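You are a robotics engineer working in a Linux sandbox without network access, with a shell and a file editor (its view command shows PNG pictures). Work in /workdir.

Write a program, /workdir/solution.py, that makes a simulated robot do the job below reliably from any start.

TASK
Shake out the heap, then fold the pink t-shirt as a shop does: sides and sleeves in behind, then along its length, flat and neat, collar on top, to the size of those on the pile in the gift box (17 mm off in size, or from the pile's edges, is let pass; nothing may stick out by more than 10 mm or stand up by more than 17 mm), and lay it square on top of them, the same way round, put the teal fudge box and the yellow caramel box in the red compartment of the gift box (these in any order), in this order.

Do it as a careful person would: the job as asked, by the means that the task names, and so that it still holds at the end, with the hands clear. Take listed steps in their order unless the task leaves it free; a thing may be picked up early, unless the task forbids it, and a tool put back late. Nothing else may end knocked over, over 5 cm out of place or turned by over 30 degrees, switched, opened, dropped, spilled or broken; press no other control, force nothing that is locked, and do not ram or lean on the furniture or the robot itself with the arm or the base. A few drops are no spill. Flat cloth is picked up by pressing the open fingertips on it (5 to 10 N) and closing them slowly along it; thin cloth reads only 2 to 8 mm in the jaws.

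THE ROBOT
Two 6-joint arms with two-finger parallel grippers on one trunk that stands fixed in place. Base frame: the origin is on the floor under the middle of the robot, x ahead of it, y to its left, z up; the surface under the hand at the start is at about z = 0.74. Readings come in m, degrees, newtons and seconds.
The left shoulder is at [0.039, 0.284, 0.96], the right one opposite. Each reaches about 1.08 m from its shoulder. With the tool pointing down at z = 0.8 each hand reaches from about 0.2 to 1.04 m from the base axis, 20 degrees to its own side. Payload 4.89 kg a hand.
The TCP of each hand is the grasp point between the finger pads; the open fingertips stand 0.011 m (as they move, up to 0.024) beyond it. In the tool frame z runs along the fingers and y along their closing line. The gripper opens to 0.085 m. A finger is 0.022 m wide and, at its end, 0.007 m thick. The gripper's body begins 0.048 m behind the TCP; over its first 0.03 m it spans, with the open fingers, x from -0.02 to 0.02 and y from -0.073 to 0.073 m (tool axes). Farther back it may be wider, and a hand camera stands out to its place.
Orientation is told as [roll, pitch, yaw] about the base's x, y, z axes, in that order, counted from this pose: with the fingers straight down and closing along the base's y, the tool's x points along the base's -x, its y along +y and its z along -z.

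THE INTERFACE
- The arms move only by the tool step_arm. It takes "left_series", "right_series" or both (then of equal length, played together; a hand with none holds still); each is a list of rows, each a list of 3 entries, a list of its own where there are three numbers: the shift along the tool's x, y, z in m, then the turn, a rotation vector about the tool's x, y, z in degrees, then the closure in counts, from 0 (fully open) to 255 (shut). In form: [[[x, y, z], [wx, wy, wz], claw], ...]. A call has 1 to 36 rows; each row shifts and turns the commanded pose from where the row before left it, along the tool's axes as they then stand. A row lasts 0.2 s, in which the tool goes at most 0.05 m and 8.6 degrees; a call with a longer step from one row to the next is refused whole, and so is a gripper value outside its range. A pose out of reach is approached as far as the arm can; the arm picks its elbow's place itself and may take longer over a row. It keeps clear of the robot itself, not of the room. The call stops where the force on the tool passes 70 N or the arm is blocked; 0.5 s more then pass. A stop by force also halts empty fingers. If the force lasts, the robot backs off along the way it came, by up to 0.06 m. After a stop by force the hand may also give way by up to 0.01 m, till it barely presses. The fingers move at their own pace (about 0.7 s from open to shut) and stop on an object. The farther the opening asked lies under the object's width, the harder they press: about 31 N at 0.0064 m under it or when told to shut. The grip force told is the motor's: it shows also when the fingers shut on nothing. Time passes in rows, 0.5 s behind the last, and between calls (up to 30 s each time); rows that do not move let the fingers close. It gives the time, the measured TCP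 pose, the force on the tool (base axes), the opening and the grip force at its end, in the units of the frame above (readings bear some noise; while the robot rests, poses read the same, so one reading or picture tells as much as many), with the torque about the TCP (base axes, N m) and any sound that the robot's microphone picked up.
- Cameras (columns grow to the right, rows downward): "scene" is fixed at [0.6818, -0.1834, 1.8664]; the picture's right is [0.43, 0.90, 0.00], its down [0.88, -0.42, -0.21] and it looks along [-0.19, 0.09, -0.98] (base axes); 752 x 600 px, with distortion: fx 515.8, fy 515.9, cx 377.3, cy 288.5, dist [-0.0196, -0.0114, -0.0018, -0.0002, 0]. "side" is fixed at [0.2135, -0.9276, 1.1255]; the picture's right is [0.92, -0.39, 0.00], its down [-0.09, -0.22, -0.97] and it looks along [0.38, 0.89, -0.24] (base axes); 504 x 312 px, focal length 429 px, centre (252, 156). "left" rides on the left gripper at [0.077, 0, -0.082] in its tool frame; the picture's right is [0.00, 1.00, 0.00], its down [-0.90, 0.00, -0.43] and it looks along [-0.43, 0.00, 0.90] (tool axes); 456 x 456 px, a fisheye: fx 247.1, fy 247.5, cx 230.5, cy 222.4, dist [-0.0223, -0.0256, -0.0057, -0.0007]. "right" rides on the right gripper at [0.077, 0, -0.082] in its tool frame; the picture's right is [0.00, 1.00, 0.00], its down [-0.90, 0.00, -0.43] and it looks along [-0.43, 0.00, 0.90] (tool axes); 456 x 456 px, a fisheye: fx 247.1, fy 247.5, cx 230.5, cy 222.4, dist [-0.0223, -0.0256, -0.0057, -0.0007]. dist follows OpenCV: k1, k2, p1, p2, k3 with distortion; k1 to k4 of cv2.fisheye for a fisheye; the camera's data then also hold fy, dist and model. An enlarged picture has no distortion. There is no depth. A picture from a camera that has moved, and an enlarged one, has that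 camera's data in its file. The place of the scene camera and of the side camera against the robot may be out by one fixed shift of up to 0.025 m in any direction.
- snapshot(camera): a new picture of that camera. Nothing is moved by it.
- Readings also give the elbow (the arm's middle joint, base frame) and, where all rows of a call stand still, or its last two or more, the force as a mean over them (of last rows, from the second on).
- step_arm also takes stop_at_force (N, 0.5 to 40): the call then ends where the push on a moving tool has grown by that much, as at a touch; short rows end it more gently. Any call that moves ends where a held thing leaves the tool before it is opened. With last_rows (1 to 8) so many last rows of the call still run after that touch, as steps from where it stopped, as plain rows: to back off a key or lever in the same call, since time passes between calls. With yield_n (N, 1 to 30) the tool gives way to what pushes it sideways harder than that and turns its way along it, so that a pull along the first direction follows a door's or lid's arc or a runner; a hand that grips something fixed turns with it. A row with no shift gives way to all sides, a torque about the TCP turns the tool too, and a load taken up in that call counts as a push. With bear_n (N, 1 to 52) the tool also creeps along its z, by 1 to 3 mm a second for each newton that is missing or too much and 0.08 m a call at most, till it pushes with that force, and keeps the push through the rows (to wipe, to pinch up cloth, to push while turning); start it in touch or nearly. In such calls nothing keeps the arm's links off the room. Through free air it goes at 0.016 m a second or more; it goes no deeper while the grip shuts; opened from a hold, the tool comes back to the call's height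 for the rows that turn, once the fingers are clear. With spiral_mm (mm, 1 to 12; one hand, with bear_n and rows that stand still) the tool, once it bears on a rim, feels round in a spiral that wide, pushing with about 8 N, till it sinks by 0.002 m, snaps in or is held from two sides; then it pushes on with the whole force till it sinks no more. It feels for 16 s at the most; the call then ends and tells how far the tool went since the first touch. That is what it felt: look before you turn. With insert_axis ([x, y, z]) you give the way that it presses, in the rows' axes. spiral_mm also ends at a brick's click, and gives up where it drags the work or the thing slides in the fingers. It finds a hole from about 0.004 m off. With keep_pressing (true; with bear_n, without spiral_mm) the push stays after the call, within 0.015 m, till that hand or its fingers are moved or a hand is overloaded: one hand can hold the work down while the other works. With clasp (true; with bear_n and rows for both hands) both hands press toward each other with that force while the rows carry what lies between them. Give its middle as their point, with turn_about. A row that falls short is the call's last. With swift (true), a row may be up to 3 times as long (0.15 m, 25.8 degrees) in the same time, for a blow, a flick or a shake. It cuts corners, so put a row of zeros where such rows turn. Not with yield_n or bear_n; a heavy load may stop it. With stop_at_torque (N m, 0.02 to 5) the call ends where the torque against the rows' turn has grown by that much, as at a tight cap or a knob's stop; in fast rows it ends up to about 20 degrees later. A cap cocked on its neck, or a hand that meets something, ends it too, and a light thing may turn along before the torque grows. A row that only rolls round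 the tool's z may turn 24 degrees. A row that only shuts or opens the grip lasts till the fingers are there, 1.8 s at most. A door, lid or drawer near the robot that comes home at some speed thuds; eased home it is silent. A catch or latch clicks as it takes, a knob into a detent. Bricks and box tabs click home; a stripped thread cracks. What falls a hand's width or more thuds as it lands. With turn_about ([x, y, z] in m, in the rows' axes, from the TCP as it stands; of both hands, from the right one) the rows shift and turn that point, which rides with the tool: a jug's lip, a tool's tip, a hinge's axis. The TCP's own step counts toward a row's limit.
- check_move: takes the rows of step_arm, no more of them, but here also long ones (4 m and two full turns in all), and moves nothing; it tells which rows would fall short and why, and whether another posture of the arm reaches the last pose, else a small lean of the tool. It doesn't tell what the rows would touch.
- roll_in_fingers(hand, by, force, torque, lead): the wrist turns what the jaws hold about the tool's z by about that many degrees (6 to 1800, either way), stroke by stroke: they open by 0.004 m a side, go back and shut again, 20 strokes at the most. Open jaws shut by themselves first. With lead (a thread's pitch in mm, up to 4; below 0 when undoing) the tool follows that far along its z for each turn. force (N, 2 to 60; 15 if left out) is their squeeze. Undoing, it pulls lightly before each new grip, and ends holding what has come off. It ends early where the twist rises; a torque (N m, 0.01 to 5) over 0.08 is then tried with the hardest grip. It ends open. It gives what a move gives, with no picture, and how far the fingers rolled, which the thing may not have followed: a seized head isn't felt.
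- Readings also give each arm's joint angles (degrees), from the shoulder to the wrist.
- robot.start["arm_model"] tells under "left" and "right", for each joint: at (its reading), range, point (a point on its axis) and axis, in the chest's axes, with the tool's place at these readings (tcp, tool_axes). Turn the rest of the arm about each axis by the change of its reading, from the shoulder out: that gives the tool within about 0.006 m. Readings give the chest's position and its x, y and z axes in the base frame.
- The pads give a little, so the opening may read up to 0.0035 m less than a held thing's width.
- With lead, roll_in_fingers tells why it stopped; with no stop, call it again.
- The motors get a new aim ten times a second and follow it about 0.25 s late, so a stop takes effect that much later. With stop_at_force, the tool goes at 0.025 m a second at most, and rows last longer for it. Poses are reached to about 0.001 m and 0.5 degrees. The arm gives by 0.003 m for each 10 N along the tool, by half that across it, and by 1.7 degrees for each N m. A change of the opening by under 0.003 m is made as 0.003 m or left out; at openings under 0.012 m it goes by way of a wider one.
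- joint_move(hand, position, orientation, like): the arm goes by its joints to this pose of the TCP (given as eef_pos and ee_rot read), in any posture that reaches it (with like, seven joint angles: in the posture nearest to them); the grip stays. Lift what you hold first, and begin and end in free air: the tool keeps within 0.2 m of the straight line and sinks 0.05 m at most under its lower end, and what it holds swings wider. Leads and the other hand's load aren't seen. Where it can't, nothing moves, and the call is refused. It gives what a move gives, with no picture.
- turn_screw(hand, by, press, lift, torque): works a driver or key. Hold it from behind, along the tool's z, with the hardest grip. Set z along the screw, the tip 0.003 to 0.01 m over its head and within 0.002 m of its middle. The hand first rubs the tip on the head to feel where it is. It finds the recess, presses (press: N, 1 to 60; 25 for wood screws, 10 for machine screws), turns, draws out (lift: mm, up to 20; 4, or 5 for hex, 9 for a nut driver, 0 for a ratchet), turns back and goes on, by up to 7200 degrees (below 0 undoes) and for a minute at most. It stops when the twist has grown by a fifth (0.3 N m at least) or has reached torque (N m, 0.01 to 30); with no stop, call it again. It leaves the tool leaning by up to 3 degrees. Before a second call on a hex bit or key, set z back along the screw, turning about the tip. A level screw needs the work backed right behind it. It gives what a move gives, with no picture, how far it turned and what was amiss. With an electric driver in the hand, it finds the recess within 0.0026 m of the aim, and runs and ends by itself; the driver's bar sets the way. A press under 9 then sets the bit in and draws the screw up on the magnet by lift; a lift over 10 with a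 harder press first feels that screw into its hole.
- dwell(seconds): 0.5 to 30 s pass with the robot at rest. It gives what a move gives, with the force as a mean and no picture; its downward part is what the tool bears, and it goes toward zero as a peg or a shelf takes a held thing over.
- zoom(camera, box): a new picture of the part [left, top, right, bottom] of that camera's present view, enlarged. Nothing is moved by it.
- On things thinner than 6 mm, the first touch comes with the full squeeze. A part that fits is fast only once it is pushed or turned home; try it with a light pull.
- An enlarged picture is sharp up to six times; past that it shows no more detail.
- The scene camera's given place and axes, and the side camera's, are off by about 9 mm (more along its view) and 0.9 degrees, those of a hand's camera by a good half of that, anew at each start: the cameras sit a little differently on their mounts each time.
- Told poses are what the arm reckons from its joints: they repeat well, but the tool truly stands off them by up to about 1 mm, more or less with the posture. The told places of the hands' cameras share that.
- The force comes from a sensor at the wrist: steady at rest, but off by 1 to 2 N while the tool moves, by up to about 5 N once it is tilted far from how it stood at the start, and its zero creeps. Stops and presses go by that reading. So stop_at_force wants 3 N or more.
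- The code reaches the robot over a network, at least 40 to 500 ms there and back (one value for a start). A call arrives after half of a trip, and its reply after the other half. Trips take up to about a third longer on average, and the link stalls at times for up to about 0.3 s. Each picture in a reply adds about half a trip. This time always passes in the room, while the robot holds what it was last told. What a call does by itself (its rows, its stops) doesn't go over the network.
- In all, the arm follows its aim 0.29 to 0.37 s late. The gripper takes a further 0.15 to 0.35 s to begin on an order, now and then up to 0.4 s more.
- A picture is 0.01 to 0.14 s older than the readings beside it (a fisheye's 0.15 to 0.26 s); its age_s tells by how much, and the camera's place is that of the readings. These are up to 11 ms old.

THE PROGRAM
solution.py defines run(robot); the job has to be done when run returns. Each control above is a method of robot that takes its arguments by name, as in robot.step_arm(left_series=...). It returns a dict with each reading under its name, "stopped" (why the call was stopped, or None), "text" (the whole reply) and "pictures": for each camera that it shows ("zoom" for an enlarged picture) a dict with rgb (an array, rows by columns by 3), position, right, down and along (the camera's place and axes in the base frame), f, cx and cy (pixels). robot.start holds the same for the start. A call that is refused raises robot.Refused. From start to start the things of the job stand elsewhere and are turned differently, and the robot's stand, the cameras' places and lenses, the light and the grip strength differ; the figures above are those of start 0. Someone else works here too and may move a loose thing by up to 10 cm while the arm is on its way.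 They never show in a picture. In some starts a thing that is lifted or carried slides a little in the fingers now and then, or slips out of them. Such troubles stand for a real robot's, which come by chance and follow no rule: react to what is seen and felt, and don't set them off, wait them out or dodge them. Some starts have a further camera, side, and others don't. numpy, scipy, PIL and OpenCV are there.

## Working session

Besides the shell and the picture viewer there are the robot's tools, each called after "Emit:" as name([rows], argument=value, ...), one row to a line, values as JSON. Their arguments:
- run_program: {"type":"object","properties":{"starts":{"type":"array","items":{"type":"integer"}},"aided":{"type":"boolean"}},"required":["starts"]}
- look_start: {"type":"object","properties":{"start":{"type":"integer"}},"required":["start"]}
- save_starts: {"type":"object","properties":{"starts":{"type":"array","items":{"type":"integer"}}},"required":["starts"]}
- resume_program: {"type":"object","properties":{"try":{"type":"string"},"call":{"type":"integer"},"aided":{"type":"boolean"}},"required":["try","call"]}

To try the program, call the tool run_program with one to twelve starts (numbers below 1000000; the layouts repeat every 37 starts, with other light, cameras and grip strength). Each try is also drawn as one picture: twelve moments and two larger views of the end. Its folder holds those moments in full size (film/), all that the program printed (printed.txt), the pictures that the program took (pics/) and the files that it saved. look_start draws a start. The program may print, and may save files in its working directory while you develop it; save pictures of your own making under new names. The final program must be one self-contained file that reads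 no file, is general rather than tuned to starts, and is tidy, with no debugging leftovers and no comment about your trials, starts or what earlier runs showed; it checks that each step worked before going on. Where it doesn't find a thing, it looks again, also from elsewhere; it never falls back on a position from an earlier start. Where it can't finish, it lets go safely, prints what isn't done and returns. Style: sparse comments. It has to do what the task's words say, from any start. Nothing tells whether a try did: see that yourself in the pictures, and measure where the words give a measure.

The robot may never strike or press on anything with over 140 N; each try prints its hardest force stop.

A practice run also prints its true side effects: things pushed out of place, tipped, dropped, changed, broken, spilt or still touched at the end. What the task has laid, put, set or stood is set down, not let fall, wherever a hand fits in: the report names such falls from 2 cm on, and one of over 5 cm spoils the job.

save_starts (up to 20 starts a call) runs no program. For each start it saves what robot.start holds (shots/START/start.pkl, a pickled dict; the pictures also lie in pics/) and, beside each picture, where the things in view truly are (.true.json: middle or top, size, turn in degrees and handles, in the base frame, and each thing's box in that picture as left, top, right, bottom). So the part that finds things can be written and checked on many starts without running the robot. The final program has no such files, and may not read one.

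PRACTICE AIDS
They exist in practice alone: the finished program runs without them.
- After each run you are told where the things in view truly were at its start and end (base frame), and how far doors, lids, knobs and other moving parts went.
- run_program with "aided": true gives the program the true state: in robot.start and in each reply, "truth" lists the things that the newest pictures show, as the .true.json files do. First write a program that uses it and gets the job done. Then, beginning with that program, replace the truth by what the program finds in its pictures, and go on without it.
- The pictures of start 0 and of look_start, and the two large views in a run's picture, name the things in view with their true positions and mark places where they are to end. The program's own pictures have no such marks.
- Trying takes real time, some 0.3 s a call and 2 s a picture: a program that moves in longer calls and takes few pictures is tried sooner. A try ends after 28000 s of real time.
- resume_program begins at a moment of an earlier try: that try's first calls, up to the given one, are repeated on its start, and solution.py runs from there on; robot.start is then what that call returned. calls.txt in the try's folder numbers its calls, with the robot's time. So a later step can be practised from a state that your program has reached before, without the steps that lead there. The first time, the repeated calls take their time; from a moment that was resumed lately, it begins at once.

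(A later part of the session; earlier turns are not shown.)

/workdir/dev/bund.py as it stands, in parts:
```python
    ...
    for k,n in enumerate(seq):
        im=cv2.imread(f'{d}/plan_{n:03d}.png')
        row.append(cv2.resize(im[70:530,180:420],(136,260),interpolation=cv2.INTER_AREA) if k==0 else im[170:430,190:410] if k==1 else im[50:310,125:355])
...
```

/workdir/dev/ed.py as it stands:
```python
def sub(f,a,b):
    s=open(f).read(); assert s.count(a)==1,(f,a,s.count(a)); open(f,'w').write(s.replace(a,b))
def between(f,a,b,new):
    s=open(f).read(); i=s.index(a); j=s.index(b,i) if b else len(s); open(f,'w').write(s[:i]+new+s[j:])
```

```bash
cd /workdir && cat src/10_motion.py src/30_finding.py
```

```text
from itertools import product

import cv2
import numpy as np
from scipy import ndimage, optimize
from scipy.spatial import cKDTree
from scipy.spatial.transform import Rotation

HANDS = ("left", "right")
UP = np.array([0.0, 0.0, 1.0])
TOOL_DOWN = np.diag([-1.0, 1.0, -1.0])
SHUT = 255
STRETCHED = 0.806

TABLE = 0.74
BOARD_TOP, BOX_FLOOR, PILE_TOP = TABLE + 0.008, TABLE + 0.012, TABLE + 0.052
CLEAR = TABLE + 0.17
SWEET_LENGTH, SWEET_WIDTH, SWEET_HEIGHT = 0.075, 0.036, 0.024
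SHIRT_LENGTH = 0.43


class Setback(Exception):
    """A step didn't work."""


class Missed(Setback):
    """A grasp took nothing, so the step can simply be tried again."""


def unit(v):
    v = np.asarray(v, float)
    return v / (np.linalg.norm(v) + 1e-12)


def norm(v):
    return float(np.linalg.norm(v))


def rms(v):
    return float(np.sqrt(np.mean(np.square(v))))


def bearing(v):
    return float(np.degrees(np.arctan2(v[1], v[0])))


def heading(deg):
    return np.array([np.cos(np.radians(deg)), np.sin(np.radians(deg))])


def perp(v):
    return np.array([-v[1], v[0]])


def wrap(deg, period=360.0):
    return (deg + period / 2) % period - period / 2


def first_found(results):
    return next((result for result in results if result is not None), None)


def in_step(stages):
    return {h: [stage[h] for stage in stages] for h in stages[0]}


def claw_for(opening):
    return int(np.clip(round(SHUT * (1 - opening / 0.0852)), 0, SHUT))


def tip_length(opening):
    return 0.0239 - 2.5 * max(opening - 0.012, 0.0) ** 2


def orientation(yaw, lean):
    """Tool axes for a yaw and a lean: the way, and by how many degrees, the fingers point off the vertical."""
    tilt = Rotation.from_rotvec([lean[1], -lean[0], 0.0], degrees=True)
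    return (tilt * Rotation.from_euler("z", yaw, degrees=True)).as_matrix() @ TOOL_DOWN


def fingertips_at(place, z, yaw, lean, opening=0.004):
    """Where the TCP is when the fingertips stand over a place with their lowest corner at height z."""
    axes = orientation(yaw, lean)
    corner = max(np.abs(axes[2]) @ (0.011, opening / 2 + 0.005, 0.0), np.abs(axes[2]) @ (0.02, 0.05 + opening / 4, -0.05))
    return np.append(place[:2], z + corner) - tip_length(opening) * axes[:, 2]


def apart(a, b):
    """The least room between two sets of balls."""
    return float((np.linalg.norm(a[:, None, :3] - b[None, :, :3], axis=-1) - a[:, None, 3] - b[None, :, 3]).min())


class Pose:
    """A waypoint; what is None stays as it is."""

    def __init__(self, p=None, yaw=None, lean=None, claw=None):
        self.p = None if p is None else np.array(p, float)
        self.lean = None if lean is None else np.array(lean, float)
        self.yaw, self.claw = yaw, claw

    def after(self, other):
        pairs = zip((self.p, self.yaw, self.lean, self.claw), (other.p, other.yaw, other.lean, other.claw))
        return Pose(*(old if new is None else new for new, old in pairs))


class Arms:
    def __init__(self, robot):
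        self.robot = robot
        self.now = robot.start
        self.claw = {h: SHUT if self.now[h + "_grasp_force"] > 5 else claw_for(self.opening(h)) for h in HANDS}
        self.base = {"left": np.array([0.06, 0.42, 0.96]), "right": np.array([0.06, -0.42, 0.96])}

    def position(self, hand):
        return np.array(self.now[hand + "_eef_pos"])

    def axes(self, hand):
        return Rotation.from_euler("xyz", self.now[hand + "_ee_rot"], degrees=True).as_matrix() @ TOOL_DOWN

    def force(self, hand):
        return np.array(self.now[hand + "_ft_force"])

    def opening(self, hand):
        return self.now[hand + "_opening"]

    def arm_bearing(self, hand, p):
        d = p[:2] - self.base[hand][:2]
        offset = np.degrees(np.arcsin(min(1.0, 0.134 / max(norm(d), 1e-6))))
        return bearing(d) + (offset if hand == "left" else -offset)

    def pose(self, hand):
        p, axes = self.position(hand), self.axes(hand)
        lean = unit(axes[:2, 2]) * np.degrees(np.arccos(np.clip(-axes[2, 2], -1, 1)))
        yaw = bearing((orientation(0, lean) @ TOOL_DOWN).T @ -axes[:, 0])
        middle = self.arm_bearing(hand, p - 0.242 * axes[:, 2])
        return Pose(p, middle + wrap(yaw - middle), lean, self.claw[hand])

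    def wrist(self, hand, p, along):
        """The wrist's three joints, from the tool back to the forearm's end, and the step from the arm's plane inward."""
        last = p - 0.242 * along
        across = np.append(perp(heading(self.arm_bearing(hand, last))), 0.0)
        inward = across * (-0.134 if hand == "left" else 0.134)
        middle = last - 0.1 * unit(np.cross(along, across))
        return last, middle, middle - inward, inward

    def span(self, hand, p, lean):
        """Distance from shoulder to wrist that a pose asks of the arm."""
        return norm(self.wrist(hand, p, orientation(0, lean)[:, 2])[2] - self.base[hand])

    def body(self, hand, p, axes):
        """Balls (x, y, z, radius) that cover an arm."""
        last, middle, first, inward = self.wrist(hand, p, axes[:, 2])
        base = self.base[hand]
        span = min(norm(first - base), 0.816)
        way = unit(first - base)
        foot = (0.425 ** 2 - 0.392 ** 2 + span ** 2) / (2 * span)
        elbow = base + foot * way + np.sqrt(max(0.425 ** 2 - foot ** 2, 0.0)) * unit(UP - way[2] * way)
        x, y, z = axes.T
        links = [(base + inward, elbow + inward, 0.06), (elbow + 1.1 * inward, elbow, 0.068), (elbow, first, 0.048),
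                 (first, middle, 0.05), (middle, last + 0.2 * (last - middle), 0.048),
                 (last - 0.02 * z, p - 0.085 * z, 0.045), (p - 0.06 * z - 0.055 * y, p - 0.06 * z + 0.055 * y, 0.024),
                 (p - 0.09 * z, p - 0.09 * z + 0.077 * x, 0.026), (p - 0.02 * y, p + 0.02 * y, 0.02)]
        steps = np.linspace(0, 1, 9)[:, None]
        return np.vstack([np.c_[a + steps * (b - a), np.full(len(steps), r)] for a, b, r in links])

    def gap(self, tools):
        """The least room between the two arms, for a place and axes of each tool."""
        return apart(*(self.body(h, *tools[h]) for h in HANDS))

    def cramped(self, hand, p, lean):
        """Whether the wrist would come too near the arm's own foot."""
        wrist = p - 0.242 * orientation(0, lean)[:, 2]
        return norm(wrist[:2] - self.base[hand][:2]) < np.interp(p[2], [0.8, 0.9, 1.1], [0.29, 0.24, 0.21])

    def fits(self, hand, p, lean):
        return self.span(hand, p, lean) <= STRETCHED and not self.cramped(hand, p, lean)

    def reaching(self, hand, p, lean=(0.0, 0.0)):
        """The lean nearest to the given one with which the arm reaches p."""
        lean = np.array(lean, float)
        if self.fits(hand, p, lean):
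            return lean
        outward = unit(p[:2] - self.base[hand][:2])
        most = (-45.0 if self.cramped(hand, p, lean) else 80.0) * outward
        low, high = 0.0, 1.0
        for _ in range(9):
            mid = (low + high) / 2
            low, high = (low, mid) if self.fits(hand, p, lean + mid * (most - lean)) else (mid, high)
        return lean + high * (most - lean)

    def tips_at(self, hand, place, z, yaw, lean=(0.0, 0.0), opening=0.004):
        """The pose that brings the fingertips to height z over a place, leaning more where the reach asks for it."""
        for _ in range(2):
            lean = self.reaching(hand, fingertips_at(place, z, yaw, lean, opening), lean)
        return Pose(fingertips_at(place, z, yaw, lean, opening), yaw, lean)

    def tips(self, hand):
        return self.position(hand) + tip_length(self.opening(hand)) * self.axes(hand)[:, 2]

    def yaw_for(self, hand, place, yaw, period=360.0):
        """The equivalent yaw nearest to the middle of the wrist's range."""
        middle = self.arm_bearing(hand, np.asarray(place))
        return middle + wrap(yaw - middle, period)

    def path(self, ways, step, turn):
        """Yields the tools' places and axes, and the claws, from row to row."""
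        at = {h: self.pose(h) for h in ways}
        for i in range(max(len(w) for w in ways.values())):
            goal = {h: w[i].after(at[h]) if i < len(w) else at[h] for h, w in ways.items()}
            ends = {h: [self.reaching(h, q.p, q.lean) for q in (at[h], goal[h])] for h in ways}
            count = max(max(norm(goal[h].p - at[h].p) / step,
                            np.hypot(goal[h].yaw - at[h].yaw, norm(ends[h][1] - ends[h][0])) / turn) for h in ways)
            count = max(1, int(np.ceil(count - 1e-6)))
            for k in range(1, count + 1):
                t, tools = k / count, {}
                for h in ways:
                    p = at[h].p + t * (goal[h].p - at[h].p)
                    lean = self.reaching(h, p, ends[h][0] + t * (ends[h][1] - ends[h][0]))
                    tools[h] = (p, orientation(at[h].yaw + t * (goal[h].yaw - at[h].yaw), lean))
                yield tools, {h: goal[h].claw for h in ways}
            at = goal

    def crowding(self, ways):
        """How much the arms lack of a safe gap between them, summed along the ways."""
        still = {h: (self.position(h), self.axes(h)) for h in HANDS}
        return sum(max(0.035 - self.gap({**still, **tools}), 0.0) ** 2 for tools, _ in self.path(ways, 0.04, 12.0))

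    def rows(self, ways, step, turn):
        state = {h: (self.position(h) - self.give(h), self.axes(h)) for h in ways}
        series = {h: [] for h in ways}
        for tools, claws in self.path(ways, step, turn):
            self.append_rows(series, state, tools, claws, max(step, 0.048), max(turn, 8.2))
        return series

    @staticmethod
    def append_rows(series, state, targets, claws, longest, widest):
        turns = {h: Rotation.from_matrix(state[h][1].T @ axes) for h, (_, axes) in targets.items()}
        parts = max(max(norm(p - state[h][0]) / longest, np.degrees(turns[h].magnitude()) / widest)
                    for h, (p, _) in targets.items())
        parts = max(1, int(np.ceil(parts - 0.03)))
        for h, (p, _) in targets.items():
            shift, turn = (p - state[h][0]) / parts, turns[h].as_rotvec(degrees=True) / parts
            for _ in range(parts):
                here, axes = state[h]
                series[h].append([(axes.T @ shift).tolist(), turn.tolist(), int(claws[h])])
                state[h] = (here + shift, axes @ Rotation.from_rotvec(turn, degrees=True).as_matrix())

    def give(self, hand):
        """How far a push from below holds the tool off its commanded place."""
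        push = self.force(hand)[2]
        return UP * 0.0003 * push if push > 3 and self.axes(hand)[2, 2] < -0.8 else np.zeros(3)

    def play(self, series, **options):
        """Runs rows; False where a stop or the reach cut them short."""
        for first in range(0, len(next(iter(series.values()))), 36):
            part = {h: rows[first:first + 36] for h, rows in series.items()}
            self.now = self.robot.step_arm(**{h + "_series": rows for h, rows in part.items()}, **options)
            self.claw.update({h: rows[-1][2] for h, rows in part.items()})
            if self.now["stopped"] or "out of reach" in self.now["text"]:
                return False
        return True

    def go(self, ways, step=0.048, turn=8.0, **options):
        """Leads the hands through their waypoints, in step with each other."""
        ways = {h: w if isinstance(w, list) else [w] for h, w in ways.items()}
        if step > 0.048 or turn > 8.2:
            options["swift"] = True
        return self.play(self.rows(ways, step, turn), **options)

    def work_claws(self, hands, claws, **options):
        return self.play({h: [[[0, 0, 0], [0, 0, 0], c] for c in claws] for h in hands}, **options)

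    def routes(self, goals):
        """Ways to the goals above all that stands on the table: both hands at once, or one waiting for the other."""
        ways = {}
        for h, goal in goals.items():
            here = self.pose(h)
            goal = goal.after(here)
            floor = CLEAR if norm(goal.p[:2] - here.p[:2]) > 0.08 else 0.0
            over = np.append(goal.p[:2], max(goal.p[2], floor))
            ways[h] = [Pose(np.append(here.p[:2], max(here.p[2], floor))), Pose(over, goal.yaw, goal.lean, goal.claw), goal]
        routes = [ways]
        if len(ways) == 2:
            for first, second in (HANDS, HANDS[::-1]):
                (rise, over, goal), aside = ways[second], self.parked(second)
                for wait in (Pose(), Pose((aside.p + over.p) / 2, over.yaw, over.lean), aside):
                    routes.append({first: [*ways[first][:2], Pose(), ways[first][2]], second: [rise, wait, over, goal]})
                routes.append({first: [ways[first][0], Pose(), *ways[first][1:], Pose()], second: [rise, aside, Pose(), over, goal]})
        return routes

    def travel(self, goals, settle=0):
        """Takes empty hands to their goals, clear of each other."""
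        for attempt in range(3):
            routes = self.routes(goals)
            route = next((route for route in routes[attempt:] if self.crowding(route) < 1e-4), None)
            route = route or sorted(routes, key=self.crowding)[attempt % len(routes)]
            if self.go({h: way + [Pose()] * settle for h, way in route.items()}, step=0.11, turn=20.0):
                return True
            if "other arm" not in self.now["text"]:
                break
        return False

    def parked(self, hand):
        side = 1 if hand == "left" else -1
        return Pose([0.45, side * 0.5, 1.08], side * 20.0, (0, 0))


def find_cloth(view, around, half, cell=0.001, z=TABLE + 0.005):
    """The outline of the pink shirt, or None."""
    grid = Grid(around, half, cell)
    tints = view.tints(grid, z)
    pink = grid.opened(tints.pink(), 0.004)
    blobs = grid.blobs(pink, 0.008)
    return grid.outline(blobs[0]) if blobs else None


def print_area(view, outline, z):
    """How much of the red print on the shirt's front shows within an outline."""
    grid = Grid(outline.mean(0), 0.35, 0.002)
    inside = cv2.fillPoly(np.zeros(grid.shape, np.uint8), [grid.pixel(outline).astype(np.int32)], 1)
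    return (grid.opened(view.tints(grid, z).scarlet(), 0.006) & (inside > 0)).sum() * grid.cell ** 2


def find_pile(view, around, half, cell=0.001):
    """The top shirt of the pile: a pale rectangle round a red print."""
    grid = Grid(around, half, cell)
    tints = view.tints(grid, PILE_TOP)
    pale = grid.opened(tints.pale(), 0.004)
    for top in grid.blobs(pale, 0.025, 0.055):
        pile = rectangle(grid.outline(top), 0.0)
        printed = (top & tints.scarlet()).sum() * cell ** 2 > 0.001
        if printed and top.sum() * cell ** 2 > 0.85 * pile.length * pile.width and pile.length < 1.5 * pile.width:
            return squared(grid.outline(top), pile)
    return None


def find_compartment(view, pile):
    """The long red floor beside the pile, heading to the pile's left."""
    grid = Grid(pile.origin, 0.3, 0.001)
    for blob in grid.blobs(grid.opened(view.tints(grid, BOX_FLOOR + 0.012).scarlet(), 0.004), 0.006, 0.025):
        floor = rectangle(grid.outline(blob), pile.yaw + 90)
        if floor.length > 3 * floor.width and floor.length > 0.8 * pile.width:
            return floor
    return None


def refind_compartment(view, floor):
    """The red floor near where it was, though sweets may cover part of it."""
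    grid = Grid(floor.origin, (0.27, 0.18), 0.001, floor.yaw)
    red = grid.opened(view.tints(grid, BOX_FLOOR + 0.012).scarlet(), 0.002)
    size = np.array([floor.length, floor.width])
    cover = ndimage.uniform_filter(red.astype(float), (size / grid.cell).astype(int))
    if cover.max() < 0.25:
        return None
    peak = Frame(grid.place(np.unravel_index(cover.argmax(), cover.shape)[::-1]), floor.yaw)
    points = grid.place(np.argwhere(red)[:, ::-1])
    found = rectangle(points[(np.abs(peak.of(points)) < size / 2 + (0.03, 0.012)).all(1)], floor.yaw)
    return found if np.abs(size - (found.length, found.width)).max() < 0.014 else None


def find_box(view, around, half, cell=0.001):
    """The pile, heading away from the compartment, and the compartment; or None."""
    pile = find_pile(view, around, half, cell)
    floor = pile and find_compartment(view, pile)
    if floor is None:
        return None
    return Frame(pile.at(0.003), floor.yaw - 90, pile.length + 0.007, pile.width + 0.007), floor


def find_table_edge(view, pile):
    """The table's near edge to the right of the gift box, heading into the table; None where it isn't seen."""
    best, edge = 0.45, None
    for yaw in pile.yaw + np.arange(-14, 14.1, 1.0):
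        grid = Grid(pile.at(-0.3, -0.42), (0.16, 0.2), 0.004, yaw)
        tints = view.tints(grid, TABLE)
        seen = tints.light > 12
        floor = np.where(tints.light < 70, 1.0, np.clip((-tints.blue - 0.06) / 0.1, 0, 1))
        rise = ((floor[2:] - floor[:-2]) * (seen[2:] & seen[:-2])).mean(1)
        rise = np.convolve(rise, [0.25, 0.5, 0.25], "same")
        if rise.max() > best:
            best, edge = rise.max(), Frame(grid.place([grid.middle[0], np.argmax(rise) + 1]), yaw)
    return edge


def find_cuff(view, outline, z):
    """The square-ended, stitched tab that sticks out of the cloth.

    Gives a score, a frame that heads outward from the tab's end, and the side of its longer edge: the sleeve's top.
    """
    tree, inside = cKDTree(outline), outline.mean(0)
    grid = Grid(inside, 0.35, 0.001)
    shade = np.log(cv2.GaussianBlur(view.plan(grid, z).astype(np.float32).sum(-1), (0, 0), 0.8) + 10)
    rim = np.array([(0.0, v) for v in np.linspace(-0.031, 0.031, 11)]
                   + [(-u, side * 0.039) for side in (1, -1) for u in (0.008, 0.014, 0.02, 0.028, 0.036)])
    band = np.mgrid[-0.02:-0.0025:0.001, -0.03:0.031:0.002][..., None]
    best = (-np.inf, None, 0)
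    for first in outline[::3]:
        for second in outline[np.abs(np.linalg.norm(outline - first, axis=1) - 0.06) < 0.0007]:
            tab = Frame((first + second) / 2, bearing(second - first) - 90)
            if tab.along @ unit(tab.origin - inside) > 0.6:
                off = tree.query(tab.at(rim[:, :1], rim[:, 1:]))[0]
                left, right = rms(off[11:16]), rms(off[16:])
                misfit = 0.5 * rms(off[:11]) + 0.6 * rms(off[[11, 12, 16, 17]]) + min(left, right)
                misfit += max(0.0, 0.01 - tree.query([tab.at(0, 0.085), tab.at(0, -0.085)])[0].min())
                across = cv2.remap(shade, grid.pixel(tab.at(*band)).astype(np.float32), None, cv2.INTER_LINEAR)
                across = ndimage.uniform_filter1d(across, 5, axis=1)
                stitch = np.percentile((np.minimum(across[:-8], across[8:]) - across[4:-4]).max(0), 20)
                score = 80 * min(stitch, 0.1) - 1000 * misfit
                if score > best[0]:
                    best = (score, tab, np.sign(right - left))
    return best


def find_sweet(view, around, half, colour, z):
    """The upper face of a sweet box, its top at height z."""
    grid = Grid(around, half, max(0.001, np.max(half) / 450))
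    parts = grid.opened(getattr(view.tints(grid, z), colour)(), 0.002)
    for group in grid.blobs(grid.grown(parts, 0.012), 0.0035, 0.0095):
        lid = rectangle(grid.place(np.argwhere(group & parts)[:, ::-1]), 90.0)
        if 1.4 < lid.length / lid.width < 3.5 and 0.06 < lid.length < 0.1:
            return fitted(view, lid, z, (SWEET_LENGTH, SWEET_WIDTH if lid.width > 0.031 else SWEET_HEIGHT))
    return None


def fitted(view, frame, z, size):
    """The frame moved and turned onto the sharpest edges that lie about its size apart."""
    best = (-1.0, frame)
    for yaw in frame.yaw + np.arange(-7, 7.1, 1.0):
        grid = Grid(frame.origin, np.array(size) / 2 + 0.014, 0.0005, yaw)
        plan, pairs = view.plan(grid, z).astype(float), []
        for profile, extent in zip((plan[:, 34:-34].mean(1), plan[34:-34].mean(0)), size):
            edge = np.linalg.norm(ndimage.gaussian_filter1d(profile, 2, axis=0, order=1), axis=1)
            gaps = range(int(0.93 * extent / grid.cell), int(1.07 * extent / grid.cell) + 1)
            pairs.append(max((min(edge[i], edge[i + n]) + 0.2 * (edge[i] + edge[i + n]), i + n / 2, n) for n in gaps
                             for i in range(len(edge) - n) if abs(2 * i + n + 1 - len(edge)) * grid.cell < 0.007))
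        sharpness, middle, gaps = np.array(pairs).T
        if sharpness.sum() > best[0]:
            best = (sharpness.sum(), Frame(grid.place(middle[::-1]), yaw, *gaps * grid.cell))
    return best[1]


def shift_between(first, second, around, half, z):
    """How far the things round a place lie in the second view from where they lie in the first."""
    grid = Grid(around, half, 0.001)
    plans = [cv2.GaussianBlur(view.tints(grid, z).red.clip(0, 0.6), (0, 0), 1.5) for view in (first, second)]
    margin = 35
    match = cv2.matchTemplate(plans[1], plans[0][margin:-margin, margin:-margin], cv2.TM_CCOEFF_NORMED)
    _, quality, _, best = cv2.minMaxLoc(match)
    return (np.array(best) - margin) @ grid.axes * grid.cell if quality > 0.85 else None


def hem_corners(outline, frame):
    """The far corners of the shirt, left and right."""
    return [farthest(outline, frame.along + side * frame.left) for side in (1, -1)]


def open_hem(outline, frame):
    """A frame at the middle of the hem, if the shirt's lower part lies open and square at its far end."""
    left, right = hem_corners(outline, frame)
    hem = Frame((left + right) / 2, bearing(left - right) - 90, 0.0, norm(left - right))
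    u, v = hem.of(outline).T
    off = np.minimum(np.abs(u), np.abs(np.abs(v) - hem.width / 2))[u > -0.13]
    return hem if np.percentile(off, 95) < 0.02 and 0.28 < hem.width < 0.336 and abs(wrap(hem.yaw - frame.yaw)) < 25 else None


def body_of(outline, frame):
    """A frame at the middle of the hem, heading away from the collar, with the size of the shirt's body; or None."""
    left, right = hem_corners(outline, frame)
    shirt = Frame((left + right) / 2, bearing(left - right) - 90)
    u, v = shirt.of(outline).T
    edges = [(u < -0.05) & (u > -0.2) & (side * v > 0.04) for side in (1, -1)]
    if min(edge.sum() for edge in edges) < 60:
        return None
    fits = [np.polyfit(u[edge], v[edge], 1) for edge in edges]
    slope, offset = np.mean(fits, 0)
    width = np.polyval(fits[0] - fits[1], -0.13)
    shirt = Frame(shirt.at(0, offset), shirt.yaw + np.degrees(np.arctan(slope)))
    u, v = shirt.of(outline).T
    hem = u[(np.abs(v) < 0.35 * width) & (u > -0.1)]
    return Frame(shirt.at(np.median(hem)), shirt.yaw, np.median(hem) - u.min(), width) if len(hem) else None


def sticking_out(outline, frame):
    """How far anything stands out of the straight long sides of a folded shirt."""
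    u, v = frame.of(outline).T
    sides = [side * v[(side * v > 0.3 * frame.width) & (np.abs(u) < 0.4 * frame.length)] for side in (1, -1)]
    return max(v.max() - np.median(sides[0]), -v.min() - np.median(sides[1]))


def lopsided(outline, frame):
    """How far an outline differs from its mirror image."""
    points = frame.of(outline)
    return float(cKDTree(points).query(points * (1, -1))[0].max())
```

```bash
cd /workdir && cat src/20_vision.py src/60_sweets.py; cat dev/geo.py; cat dev/sum.sh; ls runs | tail -15
```

```text
class View:
    """A picture with the camera that took it."""

    def __init__(self, picture):
        self.rgb = np.asarray(picture["rgb"])
        self.position = np.array(picture["position"], float)
        self.axes = np.array([picture[k] for k in ("right", "down", "along")], float).T
        self.focal = np.array([picture["f"], picture.get("fy", picture["f"])], float)
        self.centre = np.array([picture["cx"], picture["cy"]], float)
        self.model, self.dist = picture.get("model"), picture.get("dist")

    def project(self, points):
        x, y, z = np.moveaxis((np.asarray(points, float) - self.position) @ self.axes, -1, 0)
        if self.model == "fisheye":
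            r = np.hypot(x, y) + 1e-12
            angle = np.minimum(np.arctan2(r, z), 1.3)
            scale = angle * np.polyval([*self.dist[::-1], 1.0], angle ** 2) / r
            return np.stack([x * scale, y * scale], -1) * self.focal + self.centre
        x, y = x / np.maximum(z, 1e-3), y / np.maximum(z, 1e-3)
        if self.dist is not None:
            k1, k2, p1, p2, k3 = self.dist
            r2 = np.minimum(x * x + y * y, 1.5)
            scale = 1 + r2 * (k1 + r2 * (k2 + r2 * k3))
            x, y = x * scale + 2 * p1 * x * y + p2 * (r2 + 2 * x * x), y * scale + p1 * (r2 + 2 * y * y) + 2 * p2 * x * y
        return np.stack([x, y], -1) * self.focal + self.centre

    def plan(self, grid, z):
        """The picture as seen from straight above, true for what lies at height z; black where it has nothing."""
        at = self.project(grid.points(z)).astype(np.float32)
        return cv2.remap(self.rgb, at[..., 0], at[..., 1], cv2.INTER_LINEAR)

    def tints(self, grid, z):
        """Plans of the log ratios red to green and blue to green, counted from the table's grey, and of brightness."""
        rgb = cv2.GaussianBlur(self.rgb.astype(np.float32), (0, 0), 0.6)
        logs = np.log(rgb + 8.0)
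        red, blue, light = logs[..., 0] - logs[..., 1], logs[..., 2] - logs[..., 1], rgb.max(-1)
        grey = (np.abs(red) < 0.12) & (blue > -0.12) & (blue < 0.25) & (light > 80) & (light < 250)
        if grey.sum() > 200:
            red, blue = red - np.median(red[grey]), blue - np.median(blue[grey])
        at = self.project(grid.points(z)).astype(np.float32)
        return Tints(*(cv2.remap(layer, at[..., 0], at[..., 1], cv2.INTER_LINEAR) for layer in (red, blue, light)))


class Tints:
    def __init__(self, red, blue, light):
        self.red, self.blue, self.light = red, blue, light

    def pink(self):
        washed = (self.light >= 248) & (self.red > 0.08)
        return ((self.red > 0.19) | washed) & (self.red < 0.62) & (self.blue > -0.04) & (self.light > 45)

    def scarlet(self):
        return (self.red > 0.55) & (self.blue > -0.28) & (self.light > 55)

    def pale(self):
        return (np.abs(self.red) < 0.17) & (self.blue > -0.24) & (self.light > 85)

    def teal(self):
        return (self.red < -0.25) & (self.light > 60)

    def yellow(self):
        return (self.blue + self.red < -0.3) & (self.blue < -0.35) & (self.red > -0.15) & (self.red < 0.35) & (self.light > 120)


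class Grid:
    """A map of the table: rows run against the heading, columns to its right."""

    def __init__(self, centre, half, cell, yaw=0.0):
        self.centre, self.cell = np.array(centre[:2], float), cell
        self.shape = tuple(int(round(2 * h / cell)) + 1 for h in np.broadcast_to(half, 2))
        self.axes = -np.array([perp(heading(yaw)), heading(yaw)])
        self.middle = (np.array(self.shape[::-1]) - 1) / 2

    def place(self, pixels):
        return self.centre + (np.asarray(pixels, float) - self.middle) @ self.axes * self.cell

    def pixel(self, places):
        return (np.asarray(places, float)[..., :2] - self.centre) @ self.axes.T / self.cell + self.middle

    def points(self, z):
        rows, columns = np.mgrid[:self.shape[0], :self.shape[1]]
        return np.dstack([self.place(np.dstack([columns, rows])), np.broadcast_to(z, self.shape)])

    def disc(self, radius):
        size = 2 * max(1, int(round(radius / self.cell))) + 1
        return cv2.getStructuringElement(cv2.MORPH_ELLIPSE, (size, size))

    def opened(self, mask, radius):
        return cv2.morphologyEx(mask.astype(np.uint8), cv2.MORPH_OPEN, self.disc(radius)) > 0

    def closed(self, mask, radius):
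        return cv2.morphologyEx(mask.astype(np.uint8), cv2.MORPH_CLOSE, self.disc(radius)) > 0

    def grown(self, mask, radius):
        return cv2.dilate(mask.astype(np.uint8), self.disc(radius)) > 0

    def blobs(self, mask, least, most=np.inf):
        """The connected parts with an area in that range, largest first, their holes filled."""
        labels = ndimage.label(mask)[0]
        areas = np.bincount(labels.ravel())[1:] * self.cell ** 2
        return [ndimage.binary_fill_holes(labels == i + 1) for i in np.argsort(-areas) if least <= areas[i] <= most]

    def centroid(self, mask):
        return self.place(ndimage.center_of_mass(mask)[::-1])

    def outline(self, mask):
        contours = cv2.findContours(mask.astype(np.uint8), cv2.RETR_EXTERNAL, cv2.CHAIN_APPROX_NONE)[0]
        return self.place(max(contours, key=cv2.contourArea)[:, 0])


class Frame:
    """A place and heading on the table: u runs along the heading, v to its left."""

    def __init__(self, origin, yaw, length=0.0, width=0.0):
        self.origin, self.yaw, self.length, self.width = np.array(origin[:2], float), yaw, length, width
        self.along, self.left = heading(yaw), perp(heading(yaw))

    def at(self, u, v=0.0):
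        return self.origin + u * self.along + v * self.left

    def of(self, places):
        return (np.asarray(places)[..., :2] - self.origin) @ np.array([self.along, self.left]).T


def rectangle(points, facing):
    """The least rectangle round the points; its long side heads within a quarter turn of facing."""
    centre, (length, width), yaw = cv2.minAreaRect((points * 1000).astype(np.float32))
    if width > length:
        length, width, yaw = width, length, yaw + 90
    return Frame(np.array(centre) / 1000, facing + wrap(yaw - facing, 180), length / 1000, width / 1000)


def squared(outline, frame, band=(-0.35, 0.3)):
    """The frame turned onto the outline's midline within a band of its length, and set round the outline."""
    for _ in range(2):
        u, v = frame.of(outline).T
        stations = np.linspace(*band, 12) * np.ptp(u) + (u.min() + u.max()) / 2
        middles = [(v[near].min() + v[near].max()) / 2 for near in np.abs(u - stations[:, None]) < 0.004]
        frame = Frame(frame.origin, frame.yaw + np.degrees(np.arctan(np.polyfit(stations, middles, 1)[0])))
    low, high = frame.of(outline).min(0), frame.of(outline).max(0)
    return Frame(frame.at(*(low + high) / 2), frame.yaw, *(high - low))


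def farthest(points, way):
    return points[np.argmax(points @ way)]


class Packer:
    """Puts the sweet boxes in the compartment, one in each half."""

    def __init__(self, site):
        self.site, self.arms, self.eyes = site, site.arms, site.eyes
        self.packed = {}
        self.view = site.follow_box(-0.15)

    def footing(self, place):
        floor = self.site.compartment
        if (np.abs(floor.of(place)) < (floor.length / 2, floor.width / 2)).all():
            return BOX_FLOOR
        return BOARD_TOP if self.site.on_board(place) else TABLE

    def inside(self, lid):
        floor = self.site.compartment
        corners = floor.of([lid.at(u * lid.length / 2, v * lid.width / 2) for u in (1, -1) for v in (1, -1)])
        return (np.abs(corners) < (floor.length / 2 + 0.003, floor.width / 2 + 0.003)).all()

    def locate(self, colour):
        """Finds a sweet box, and measures it from straight above with the hand that is to take it."""
        top = BOARD_TOP + SWEET_HEIGHT
        lid = find_sweet(self.view, self.site.compartment.origin, 0.3, colour, top)
        for turn in (0, 0, 40, -40):
            if lid is None:
                lid = self.eyes.search(lambda view: find_sweet(view, *Site.WHOLE_TABLE[:2], colour, top), f"the {colour} box")
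            expected = lid.origin
            hand, other = HANDS[::1 if expected[1] > -0.1 else -1]
            view = self.eyes.look(hand, expected, 0.33, self.site.pile.yaw + turn, {other: self.arms.parked(other)})
            lid = find_sweet(view, expected, 0.2, colour, self.footing(expected) + SWEET_HEIGHT)
            if lid is not None and norm(lid.origin - expected) < 0.02:
                return hand, lid
        raise Missed(f"the {colour} box couldn't be measured")

    def against_wall(self, lid):
        """Whether the gift box's wall leaves no room for a finger at one of the sweet box's ends."""
        along, across = self.site.compartment.of([lid.at(u, v) for u in (0.06, -0.06) for v in (0.011, -0.011)]).T
        return ((np.abs(along) < 0.13) & (across < 0.032)).any()

    def grip_pose(self, place, turn, yaw, tilt, height):
        lean, width = tilt * heading(yaw), SWEET_LENGTH if turn % 180 else SWEET_WIDTH
        return Pose(fingertips_at(place, self.footing(place) + height, yaw, lean, width + 0.005), yaw, lean)

    def choose_grip(self, hand, lid, place, yaw, turns, tilts):
        """The turn to the box, the two yaws and the least tilt about the closing line with which the arm moves it there."""
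        arms = self.arms
        for tilt in tilts:
            ways = [(turn, arms.yaw_for(hand, lid.origin, lid.yaw + turn)) for turn in turns]
            for turn, way in sorted(ways, key=lambda pair: abs(pair[1] - arms.arm_bearing(hand, lid.origin))):
                ends = (way, way if yaw is None else arms.yaw_for(hand, place, yaw))
                poses = [self.grip_pose(p, turn, end, tilt, z) for p, end in zip((lid.origin, place), ends) for z in (0, 0.06)]
                if abs(way - arms.arm_bearing(hand, lid.origin)) < 150 and all(arms.fits(hand, q.p, q.lean) for q in poses):
                    return turn, ends, tilt
        return None

    def move(self, hand, lid, place, turn, yaws, tilt):
        """Takes a sweet box by its ends or its sides, and sets it down at a place."""
        arms = self.arms
        width = SWEET_LENGTH if turn % 180 else lid.width
        wide = claw_for(width + 0.014)
        high, low, down, up = (self.grip_pose(lid.origin, turn, yaws[0], tilt, z) for z in (0.1, 0.031, 0.006, 0.055))
        arms.travel({hand: high.after(Pose(claw=wide))})
        held = arms.go({hand: low}) and arms.go({hand: down}, stop_at_force=5)
        if held:
            arms.work_claws([hand], [claw_for(width - 0.007)])
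            held = abs(arms.opening(hand) - width) < 0.006 and arms.now[hand + "_grasp_force"] > 5
        if held:
            over, low, down = (self.grip_pose(place, turn, yaws[1], tilt, z) for z in (0.051, 0.031, 0.0))
            held = arms.go({hand: [up, over, low]})
            if arms.opening(hand) > width - 0.005:
                arms.go({hand: down}, stop_at_force=3)
        arms.work_claws([hand], [wide])
        arms.go({hand: Pose(arms.position(hand) - 0.07 * arms.axes(hand)[:, 2])})
        if not held:
            raise Missed("the fingers didn't keep hold of it")

    def pack(self, colour):
        site, misses = self.site, 0
        for _ in range(8):
            try:
                hand, lid = self.locate(colour)
                taken = [site.compartment.of(other.origin)[0] for other in self.packed.values()]
                side = -np.sign(taken[0]) if taken else np.sign(site.compartment.of(lid.origin)[0] + 1e-6)
                place = site.compartment.at(side * 0.056)
                grip = self.choose_grip(hand, lid, place, site.pile.yaw, (90, 270), (0, 4, -4, 8, 12, 16, 20, 25))
                by_sides = misses == 2 or self.against_wall(lid)
                if grip is None or by_sides:
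                    turns, misses = (0, 180) if by_sides else (0, 90, 180, 270), 0
                    place = site.compartment.at(-0.22)
                    grip = self.choose_grip(hand, lid, place, None, turns, sorted(range(-30, 31, 5), key=abs))
                if grip is None:
                    raise Setback(f"the {colour} box is out of reach")
                self.move(hand, lid, place, *grip)
            except Missed:
                misses += 1
            self.view = site.follow_box(-0.15)
            lid = find_sweet(self.view, site.compartment.origin, 0.3, colour, BOX_FLOOR + SWEET_HEIGHT)
            if lid is not None and self.inside(lid):
                self.packed[colour] = lid
                return
        raise Setback(f"the {colour} box couldn't be put in")
"""bench, reach and fold grips for known and made-up layouts; symmetry of recorded flat shirts"""
exec(open('/workdir/dev/lib.py').read())
from fake import FLAT,STRIP
L={0:(.365,-.146,0,.6655,.252,-3.4),1:(.258,-.155,0,.563,.281,3),2:(.511,.007,-44.5,1.043,.103,-41.4),3:(.301,-.195,0,.621,.266,9.1),4:(.307,-.3,0,.617,.112,-2.4),
7:(.317,-.085,0,.62,.317,-3.2),8:(.415,-.21,0,.707,.221,.8),10:(.447,.069,-44.7,.971,.176,-41.8),12:(None,0,0,.511,.183,2),13:(None,0,0,.518,.18,-8.2),15:(.556,-.154,0,.865,.244,-3.4),
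16:(.273,-.2,0,.562,.179,.3),'near,right':(.27,-.3,0,.57,.11,-8),'far,right':(.5,-.3,0,.81,.15,0)}
class R: start=start(0)
for k,(ex,ey,eyaw,x,y,yaw) in L.items():
    S=Site.__new__(Site); S.arms=Arms(R); S.eyes=None; S.pile=Frame((x,y),yaw,.229,.189); S.heap=None
    src=open('/workdir/src/40_site.py').read(); part=src[src.index('        head_on ='):src.index('        self.heap =')]
    exec('if 1:\n'+part,{**globals(),'self':S,'views':[0,0],'find_table_edge':lambda *a: ex and Frame((ex,ey),eyaw)})
    F=Folder(S); out=[]
    for side in (1,-1):
        q=FLAT*(1,1.03)+(S.hem_line+0.028,0)
        if side<0: q[:,1]=np.minimum(q[:,1],0.09)
        o=S.bench.at(q[:,:1],q[:,1:]); body=Frame(S.bench.at(S.hem_line+0.028),S.bench.yaw); n=[0]; fg=F.fold_grips
        def grips(*a): n[0]+=1; return Folder.fold_grips(F,*a)
        F.fold_grips=grips
        def pinch(g,*a): out.append((n[0],[round(norm(x[2])) for x in g.values()])); raise Missed
        F.pinch=pinch
        try: F.fold_side(body,o,side)
        except Missed: pass
        except Setback: out.append('NO')
    print(k,S.overhang,S.bench.origin.round(3),round(S.bench.yaw),'line',S.shoulder_line,round(S.hem_line,3),'stretch',round(S.stretch(S.bench,S.hem_line),3),out)
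for d in sorted(glob.glob('/workdir/runs/02[45]_start*')):
    run=os.path.basename(d); t=open(d+'/log.txt').read(); m=re.search(r'STEP fold_left.*?SEEN',t,re.S)
    if not m: continue
    n=int(re.findall(r'\[(\d+)\] snap',m[0])[-1]); B=re.search(r'bench \(([^,]*),([^)]*)\) yaw (\S+)',t); B=Frame([float(B[1]),float(B[2])],float(B[3]))
    o=find_cloth(views(run)[n],B.at(0.25),0.45); b=body_of(o,B); print(run[:3],run[9:],b and '%.3f L%.3f'%(lopsided(o,b),b.length),end=' | ')
#!/bin/bash
cd /workdir
for d in runs/$1_start*; do echo "== $d $(grep -o 'wall [0-9]*' $d/log.txt | tail -1)"; grep -E "^(${2:-BUNDLE|EDGES|RESULT|SETB|.*Error|  gap|VAR|.*Late|     > .*(leant|blocked|reach|70)})" $d/log.txt | cut -c1-190; done
025_start6
025_start8
025_start9
026_start10
026_start12
026_start13
026_start14
026_start15
026_start17
026_start2
026_start3
026_start4
026_start6
026_start8
026_start9
```

```bash
cd /workdir && cp -r src old/src_026 && python3 - <<'E'
exec(open('dev/ed.py').read())
sub('dev/bund.py',"im=cv2.imread(f'{d}/plan_{n:03d}.png')","im=cv2.imread(max(f for f in glob.glob(d+'/plan_*.png') if int(f[-7:-4])<=n))")
E
python3 dev/bund.py 026 && dev/sum.sh 026 'BUNDLE|EDGES|RESULT|SETB|VAR' | cut -c1-150
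```

```text
== runs/026_start10 wall 1749
VAR 10 {'wall': 1500, 'sweets': 1}
SETBACK Setback it doesn't lie flat
BUNDLE (0.7179,-0.1418) yaw -2.0 size 0.2088 x 0.1864 out 0.0067 print 0.0034 vs pile [ 0.026  -0.4035] 39.9
SETBACK Setback it isn't folded to size
SETBACK Setback its other cuff isn't to be seen
== runs/026_start12 wall 1710
VAR 12 {'wall': 1500, 'sweets': 1, 'back': 0.08}
SETBACK Setback it doesn't lie flat
BUNDLE (0.6615,-0.2378) yaw 2.4 size 0.2132 x 0.1739 out 0.0029 print 0.0032 vs pile [ 0.1366 -0.4252] 0.7
SETBACK Setback it isn't folded to size
== runs/026_start13 wall 2325
VAR 13 {'wall': 1500, 'sweets': 1, 'back': 0.08}
BUNDLE (0.6621,-0.2337) yaw 2.4 size 0.2111 x 0.1697 out 0.0038 print 0.0033 vs pile [ 0.2015 -0.3908] 10.6
SETBACK Setback it isn't folded to size
SETBACK Setback its other cuff isn't to be seen
BUNDLE (0.6762,-0.2301) yaw 0.7 size 0.2308 x 0.1803 out 0.0064 print 0.0036 vs pile [ 0.2152 -0.3853] 8.9
RESULT laid top 0.828 corners [[-100, -90], [112, -81], [79, 96], [-105, 74]] z [7, 17, 9, 11] hem [[80, 31], [71, -22]] neck [98. 12.]
EDGES [5. 0. 4. 6.]
RESULT  top 0.822 corners [[-103, -89], [114, -78], [81, 99], [-110, 74]] z [2, 10, 7, 4] hem [[84, 31], [76, -22]] neck [100.  15.]
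BUNDLE (0.5192,0.1788) yaw -7.0 size 0.2316 x 0.1991 out 0.0086 print 0.0037 vs pile [ 0.0016 -0.0029] 1.1
== runs/026_start14 wall 1540
VAR 14 {'wall': 1500, 'sweets': 1}
SETBACK Setback its other cuff isn't to be seen
SETBACK Setback it lies face up
SETBACK Setback its other cuff isn't to be seen
== runs/026_start15 wall 1777
VAR 15 {'wall': 1500, 'sweets': 1}
SETBACK Setback its other cuff isn't to be seen
SETBACK Setback its other cuff isn't to be seen
SETBACK Setback its other cuff isn't to be seen
SETBACK Setback its other cuff isn't to be seen
SETBACK Setback its hem doesn't lie open
== runs/026_start17 wall 1596
VAR 17 {'wall': 1500, 'sweets': 1}
BUNDLE (0.7206,-0.1386) yaw -0.9 size 0.2182 x 0.1757 out 0.0018 print 0.0040 vs pile [ 0.0352 -0.3915] 2.8
SETBACK Setback it isn't folded to size
SETBACK Setback its other cuff isn't to be seen
SETBACK Setback its other cuff isn't to be seen
== runs/026_start2 wall 1912
VAR 2 {'wall': 1500, 'sweets': 1}
BUNDLE (0.7210,-0.1891) yaw 0.9 size 0.2102 x 0.1808 out 0.0025 print 0.0037 vs pile [-0.045  -0.4323] 42.4
SETBACK Setback it isn't folded to size
SETBACK Setback its other cuff isn't to be seen
BUNDLE (0.7404,-0.1888) yaw 0.1 size 0.2309 x 0.1770 out 0.0026 print 0.0036 vs pile [-0.0316 -0.4189] 41.6
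SETBACK Setback it isn't folded to size
== runs/026_start3 wall 1901
VAR 3 {'wall': 1500, 'sweets': 1, 'back': 0.08}
SETBACK Setback a shoulder or sleeve is rolled up
SETBACK Setback a shoulder or sleeve is rolled up
SETBACK Setback an arm was stopped
SETBACK Setback it lies face up
== runs/026_start4 wall 1640
VAR 4 {'wall': 1500, 'sweets': 1}
SETBACK Setback a shoulder or sleeve is rolled up
BUNDLE (0.5843,-0.2818) yaw 2.2 size 0.2046 x 0.1777 out 0.0050 print 0.0027 vs pile [-0.0153 -0.3944] 4.8
SETBACK Setback it isn't folded to size
SETBACK Setback its other cuff isn't to be seen
== runs/026_start6 wall 1853
VAR 6 {'wall': 1500, 'sweets': 1, 'back': 0.08}
SETBACK Setback a shoulder or sleeve is rolled up
SETBACK Setback a shoulder or sleeve is rolled up
SETBACK Setback a shoulder or sleeve is rolled up
== runs/026_start8 wall 1716
VAR 8 {'wall': 1500, 'sweets': 1, 'back': 0.08}
SETBACK Setback a shoulder or sleeve is rolled up
SETBACK Setback a shoulder or sleeve is rolled up
SETBACK Setback a shoulder or sleeve is rolled up
== runs/026_start9 wall 1980
VAR 9 {'wall': 1500, 'sweets': 1, 'back': 0.08}
SETBACK Setback a shoulder or sleeve is rolled up
SETBACK Setback a shoulder or sleeve is rolled up
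SETBACK Setback a shoulder or sleeve is rolled up
```

View /workdir/dev/v.jpg

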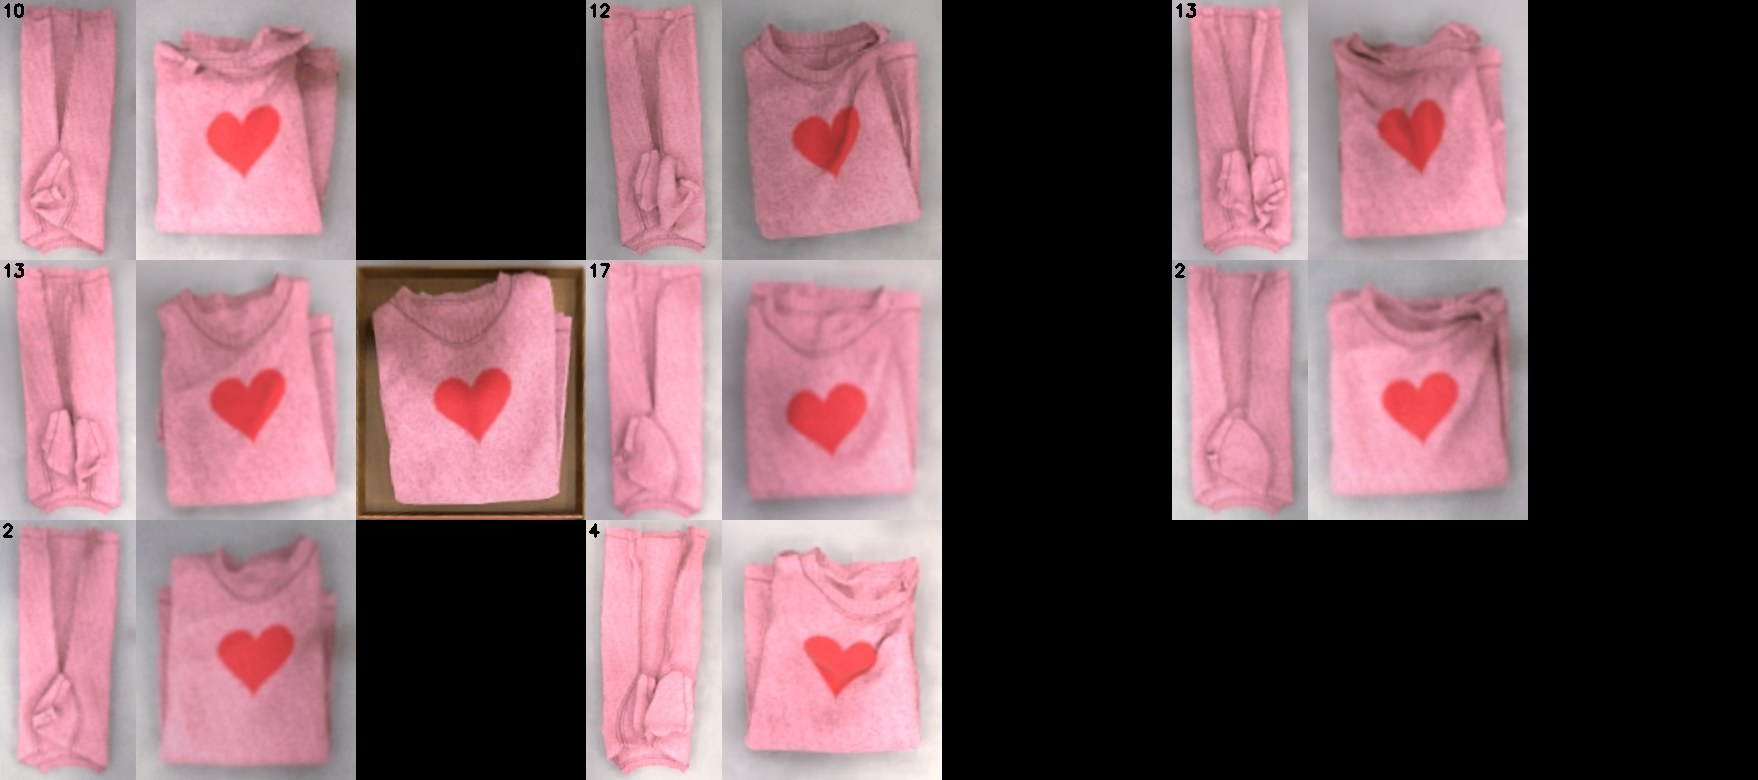

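```bash
cd /workdir && cat dev/sheet.py; grep -E "STEP|SETB|CUFF" runs/026_start15/log.txt | cut -c1-90 | head -50; python3 dev/sheet.py 026 200 0 24 14 15
```

```text
"""sheet.py RUN [h] [first] [last] [starts]: one row of plans a start"""
import sys,glob,cv2,numpy as np
run=sys.argv[1]; h,a,b=(int(x) for x in (sys.argv[2:5]+['250','0','7'][len(sys.argv[2:5]):])); rows=[]
for d in ([f'/workdir/runs/{run}_start{s}' for s in sys.argv[5:]] or sorted(glob.glob(f'/workdir/runs/{run}_start*'))):
    ims=[cv2.resize(cv2.imread(f),(h,h),interpolation=cv2.INTER_AREA) for f in sorted(glob.glob(d+'/plan_*.png'))[a:b]]
    row=np.hstack(ims+[np.zeros((h,h,3),np.uint8)]*(b-a-len(ims))); cv2.putText(row,d.split('start')[1],(4,22),0,0.8,(0,0,0),2); rows.append(row)
cv2.imwrite('/workdir/dev/v.jpg',np.vstack(rows),[1,85])
STEP take_up call 15
CUFF 0.4 (1.1133,-0.3175) yaw 27.0 size 0.0000 x 0.0000 -1.0
CUFF 1.7 (1.1123,-0.3180) yaw 29.1 size 0.0000 x 0.0000 -1.0
STEP shake_by_one_cuff call 19
STEP take_second_cuff call 21
CUFF -6.9 (0.7161,-0.3164) yaw -177.1 size 0.0000 x 0.0000 1.0
STEP shake_by_both_cuffs call 26
STEP take_second_cuff call 34
CUFF -9.2 (0.7696,-0.3830) yaw -73.7 size 0.0000 x 0.0000 1.0
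SETBACK Setback its other cuff isn't to be seen
STEP put_down call 36
STEP take_up call 38
CUFF -9.3 (0.6276,-0.3845) yaw -111.4 size 0.0000 x 0.0000 -1.0
STEP shake_by_one_cuff call 44
STEP take_second_cuff call 46
CUFF -3.4 (0.7871,-0.0184) yaw -231.0 size 0.0000 x 0.0000 1.0
STEP shake_by_both_cuffs call 51
STEP take_second_cuff call 59
CUFF -8.4 (0.6556,0.0735) yaw -210.0 size 0.0000 x 0.0000 -1.0
SETBACK Setback its other cuff isn't to be seen
STEP put_down call 61
STEP take_up call 63
CUFF -7.5 (0.6941,0.0770) yaw 73.4 size 0.0000 x 0.0000 1.0
STEP shake_by_one_cuff call 69
STEP take_second_cuff call 71
CUFF -10.3 (0.8666,-0.1444) yaw 5.7 size 0.0000 x 0.0000 1.0
SETBACK Setback its other cuff isn't to be seen
STEP put_down call 73
STEP take_up call 75
CUFF -9.5 (0.7721,-0.4544) yaw -44.3 size 0.0000 x 0.0000 -1.0
STEP shake_by_one_cuff call 83
STEP take_second_cuff call 85
CUFF -6.1 (0.7296,-0.1334) yaw -181.9 size 0.0000 x 0.0000 -1.0
STEP shake_by_both_cuffs call 90
STEP take_second_cuff call 98
CUFF -6.0 (0.6571,-0.0985) yaw -186.7 size 0.0000 x 0.0000 1.0
SETBACK Setback its other cuff isn't to be seen
STEP put_down call 100
STEP take_up call 102
CUFF -8.5 (0.7916,0.0090) yaw 56.6 size 0.0000 x 0.0000 -1.0
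STEP shake_by_one_cuff call 108
STEP take_second_cuff call 110
CUFF -5.0 (0.7586,0.0121) yaw -240.9 size 0.0000 x 0.0000 -1.0
STEP shake_by_both_cuffs call 115
STEP smooth call 125
SETBACK Setback its hem doesn't lie open
STEP put_down call 127
```

View /workdir/dev/v.jpg

```text
read_image /workdir/dev/v.jpg failed: ret.returncode=1, ret.stderr=b'convert: the picture is 4800x400 pixels; each side may be at most 4096\n'
```

```bash
cd /workdir && cat > dev/all.py <<'E'
"""all.py RUN_startN [h] [cols]: every plan of one try"""
import sys,glob,cv2,numpy as np
rows=[]; h=int(sys.argv[2]) if len(sys.argv)>2 else 200; c=int(sys.argv[3]) if len(sys.argv)>3 else 9
for run in sys.argv[1].split(','):
    ims=[]
    for f in sorted(glob.glob(f'/workdir/runs/{run}/plan_*.png')):
        im=cv2.resize(cv2.imread(f),(h,h),interpolation=cv2.INTER_AREA); cv2.putText(im,f[-7:-4],(2,14),0,0.5,(0,0,0),1); ims.append(im)
    ims+=[np.zeros((h,h,3),np.uint8)]*(-len(ims)%c); rows+=[np.hstack(ims[i:i+c]) for i in range(0,len(ims),c)]
cv2.imwrite('/workdir/dev/v.jpg',np.vstack(rows),[1,85])
E
python3 dev/all.py 026_start14,026_start15 200 9
```

```text
(no output)
```

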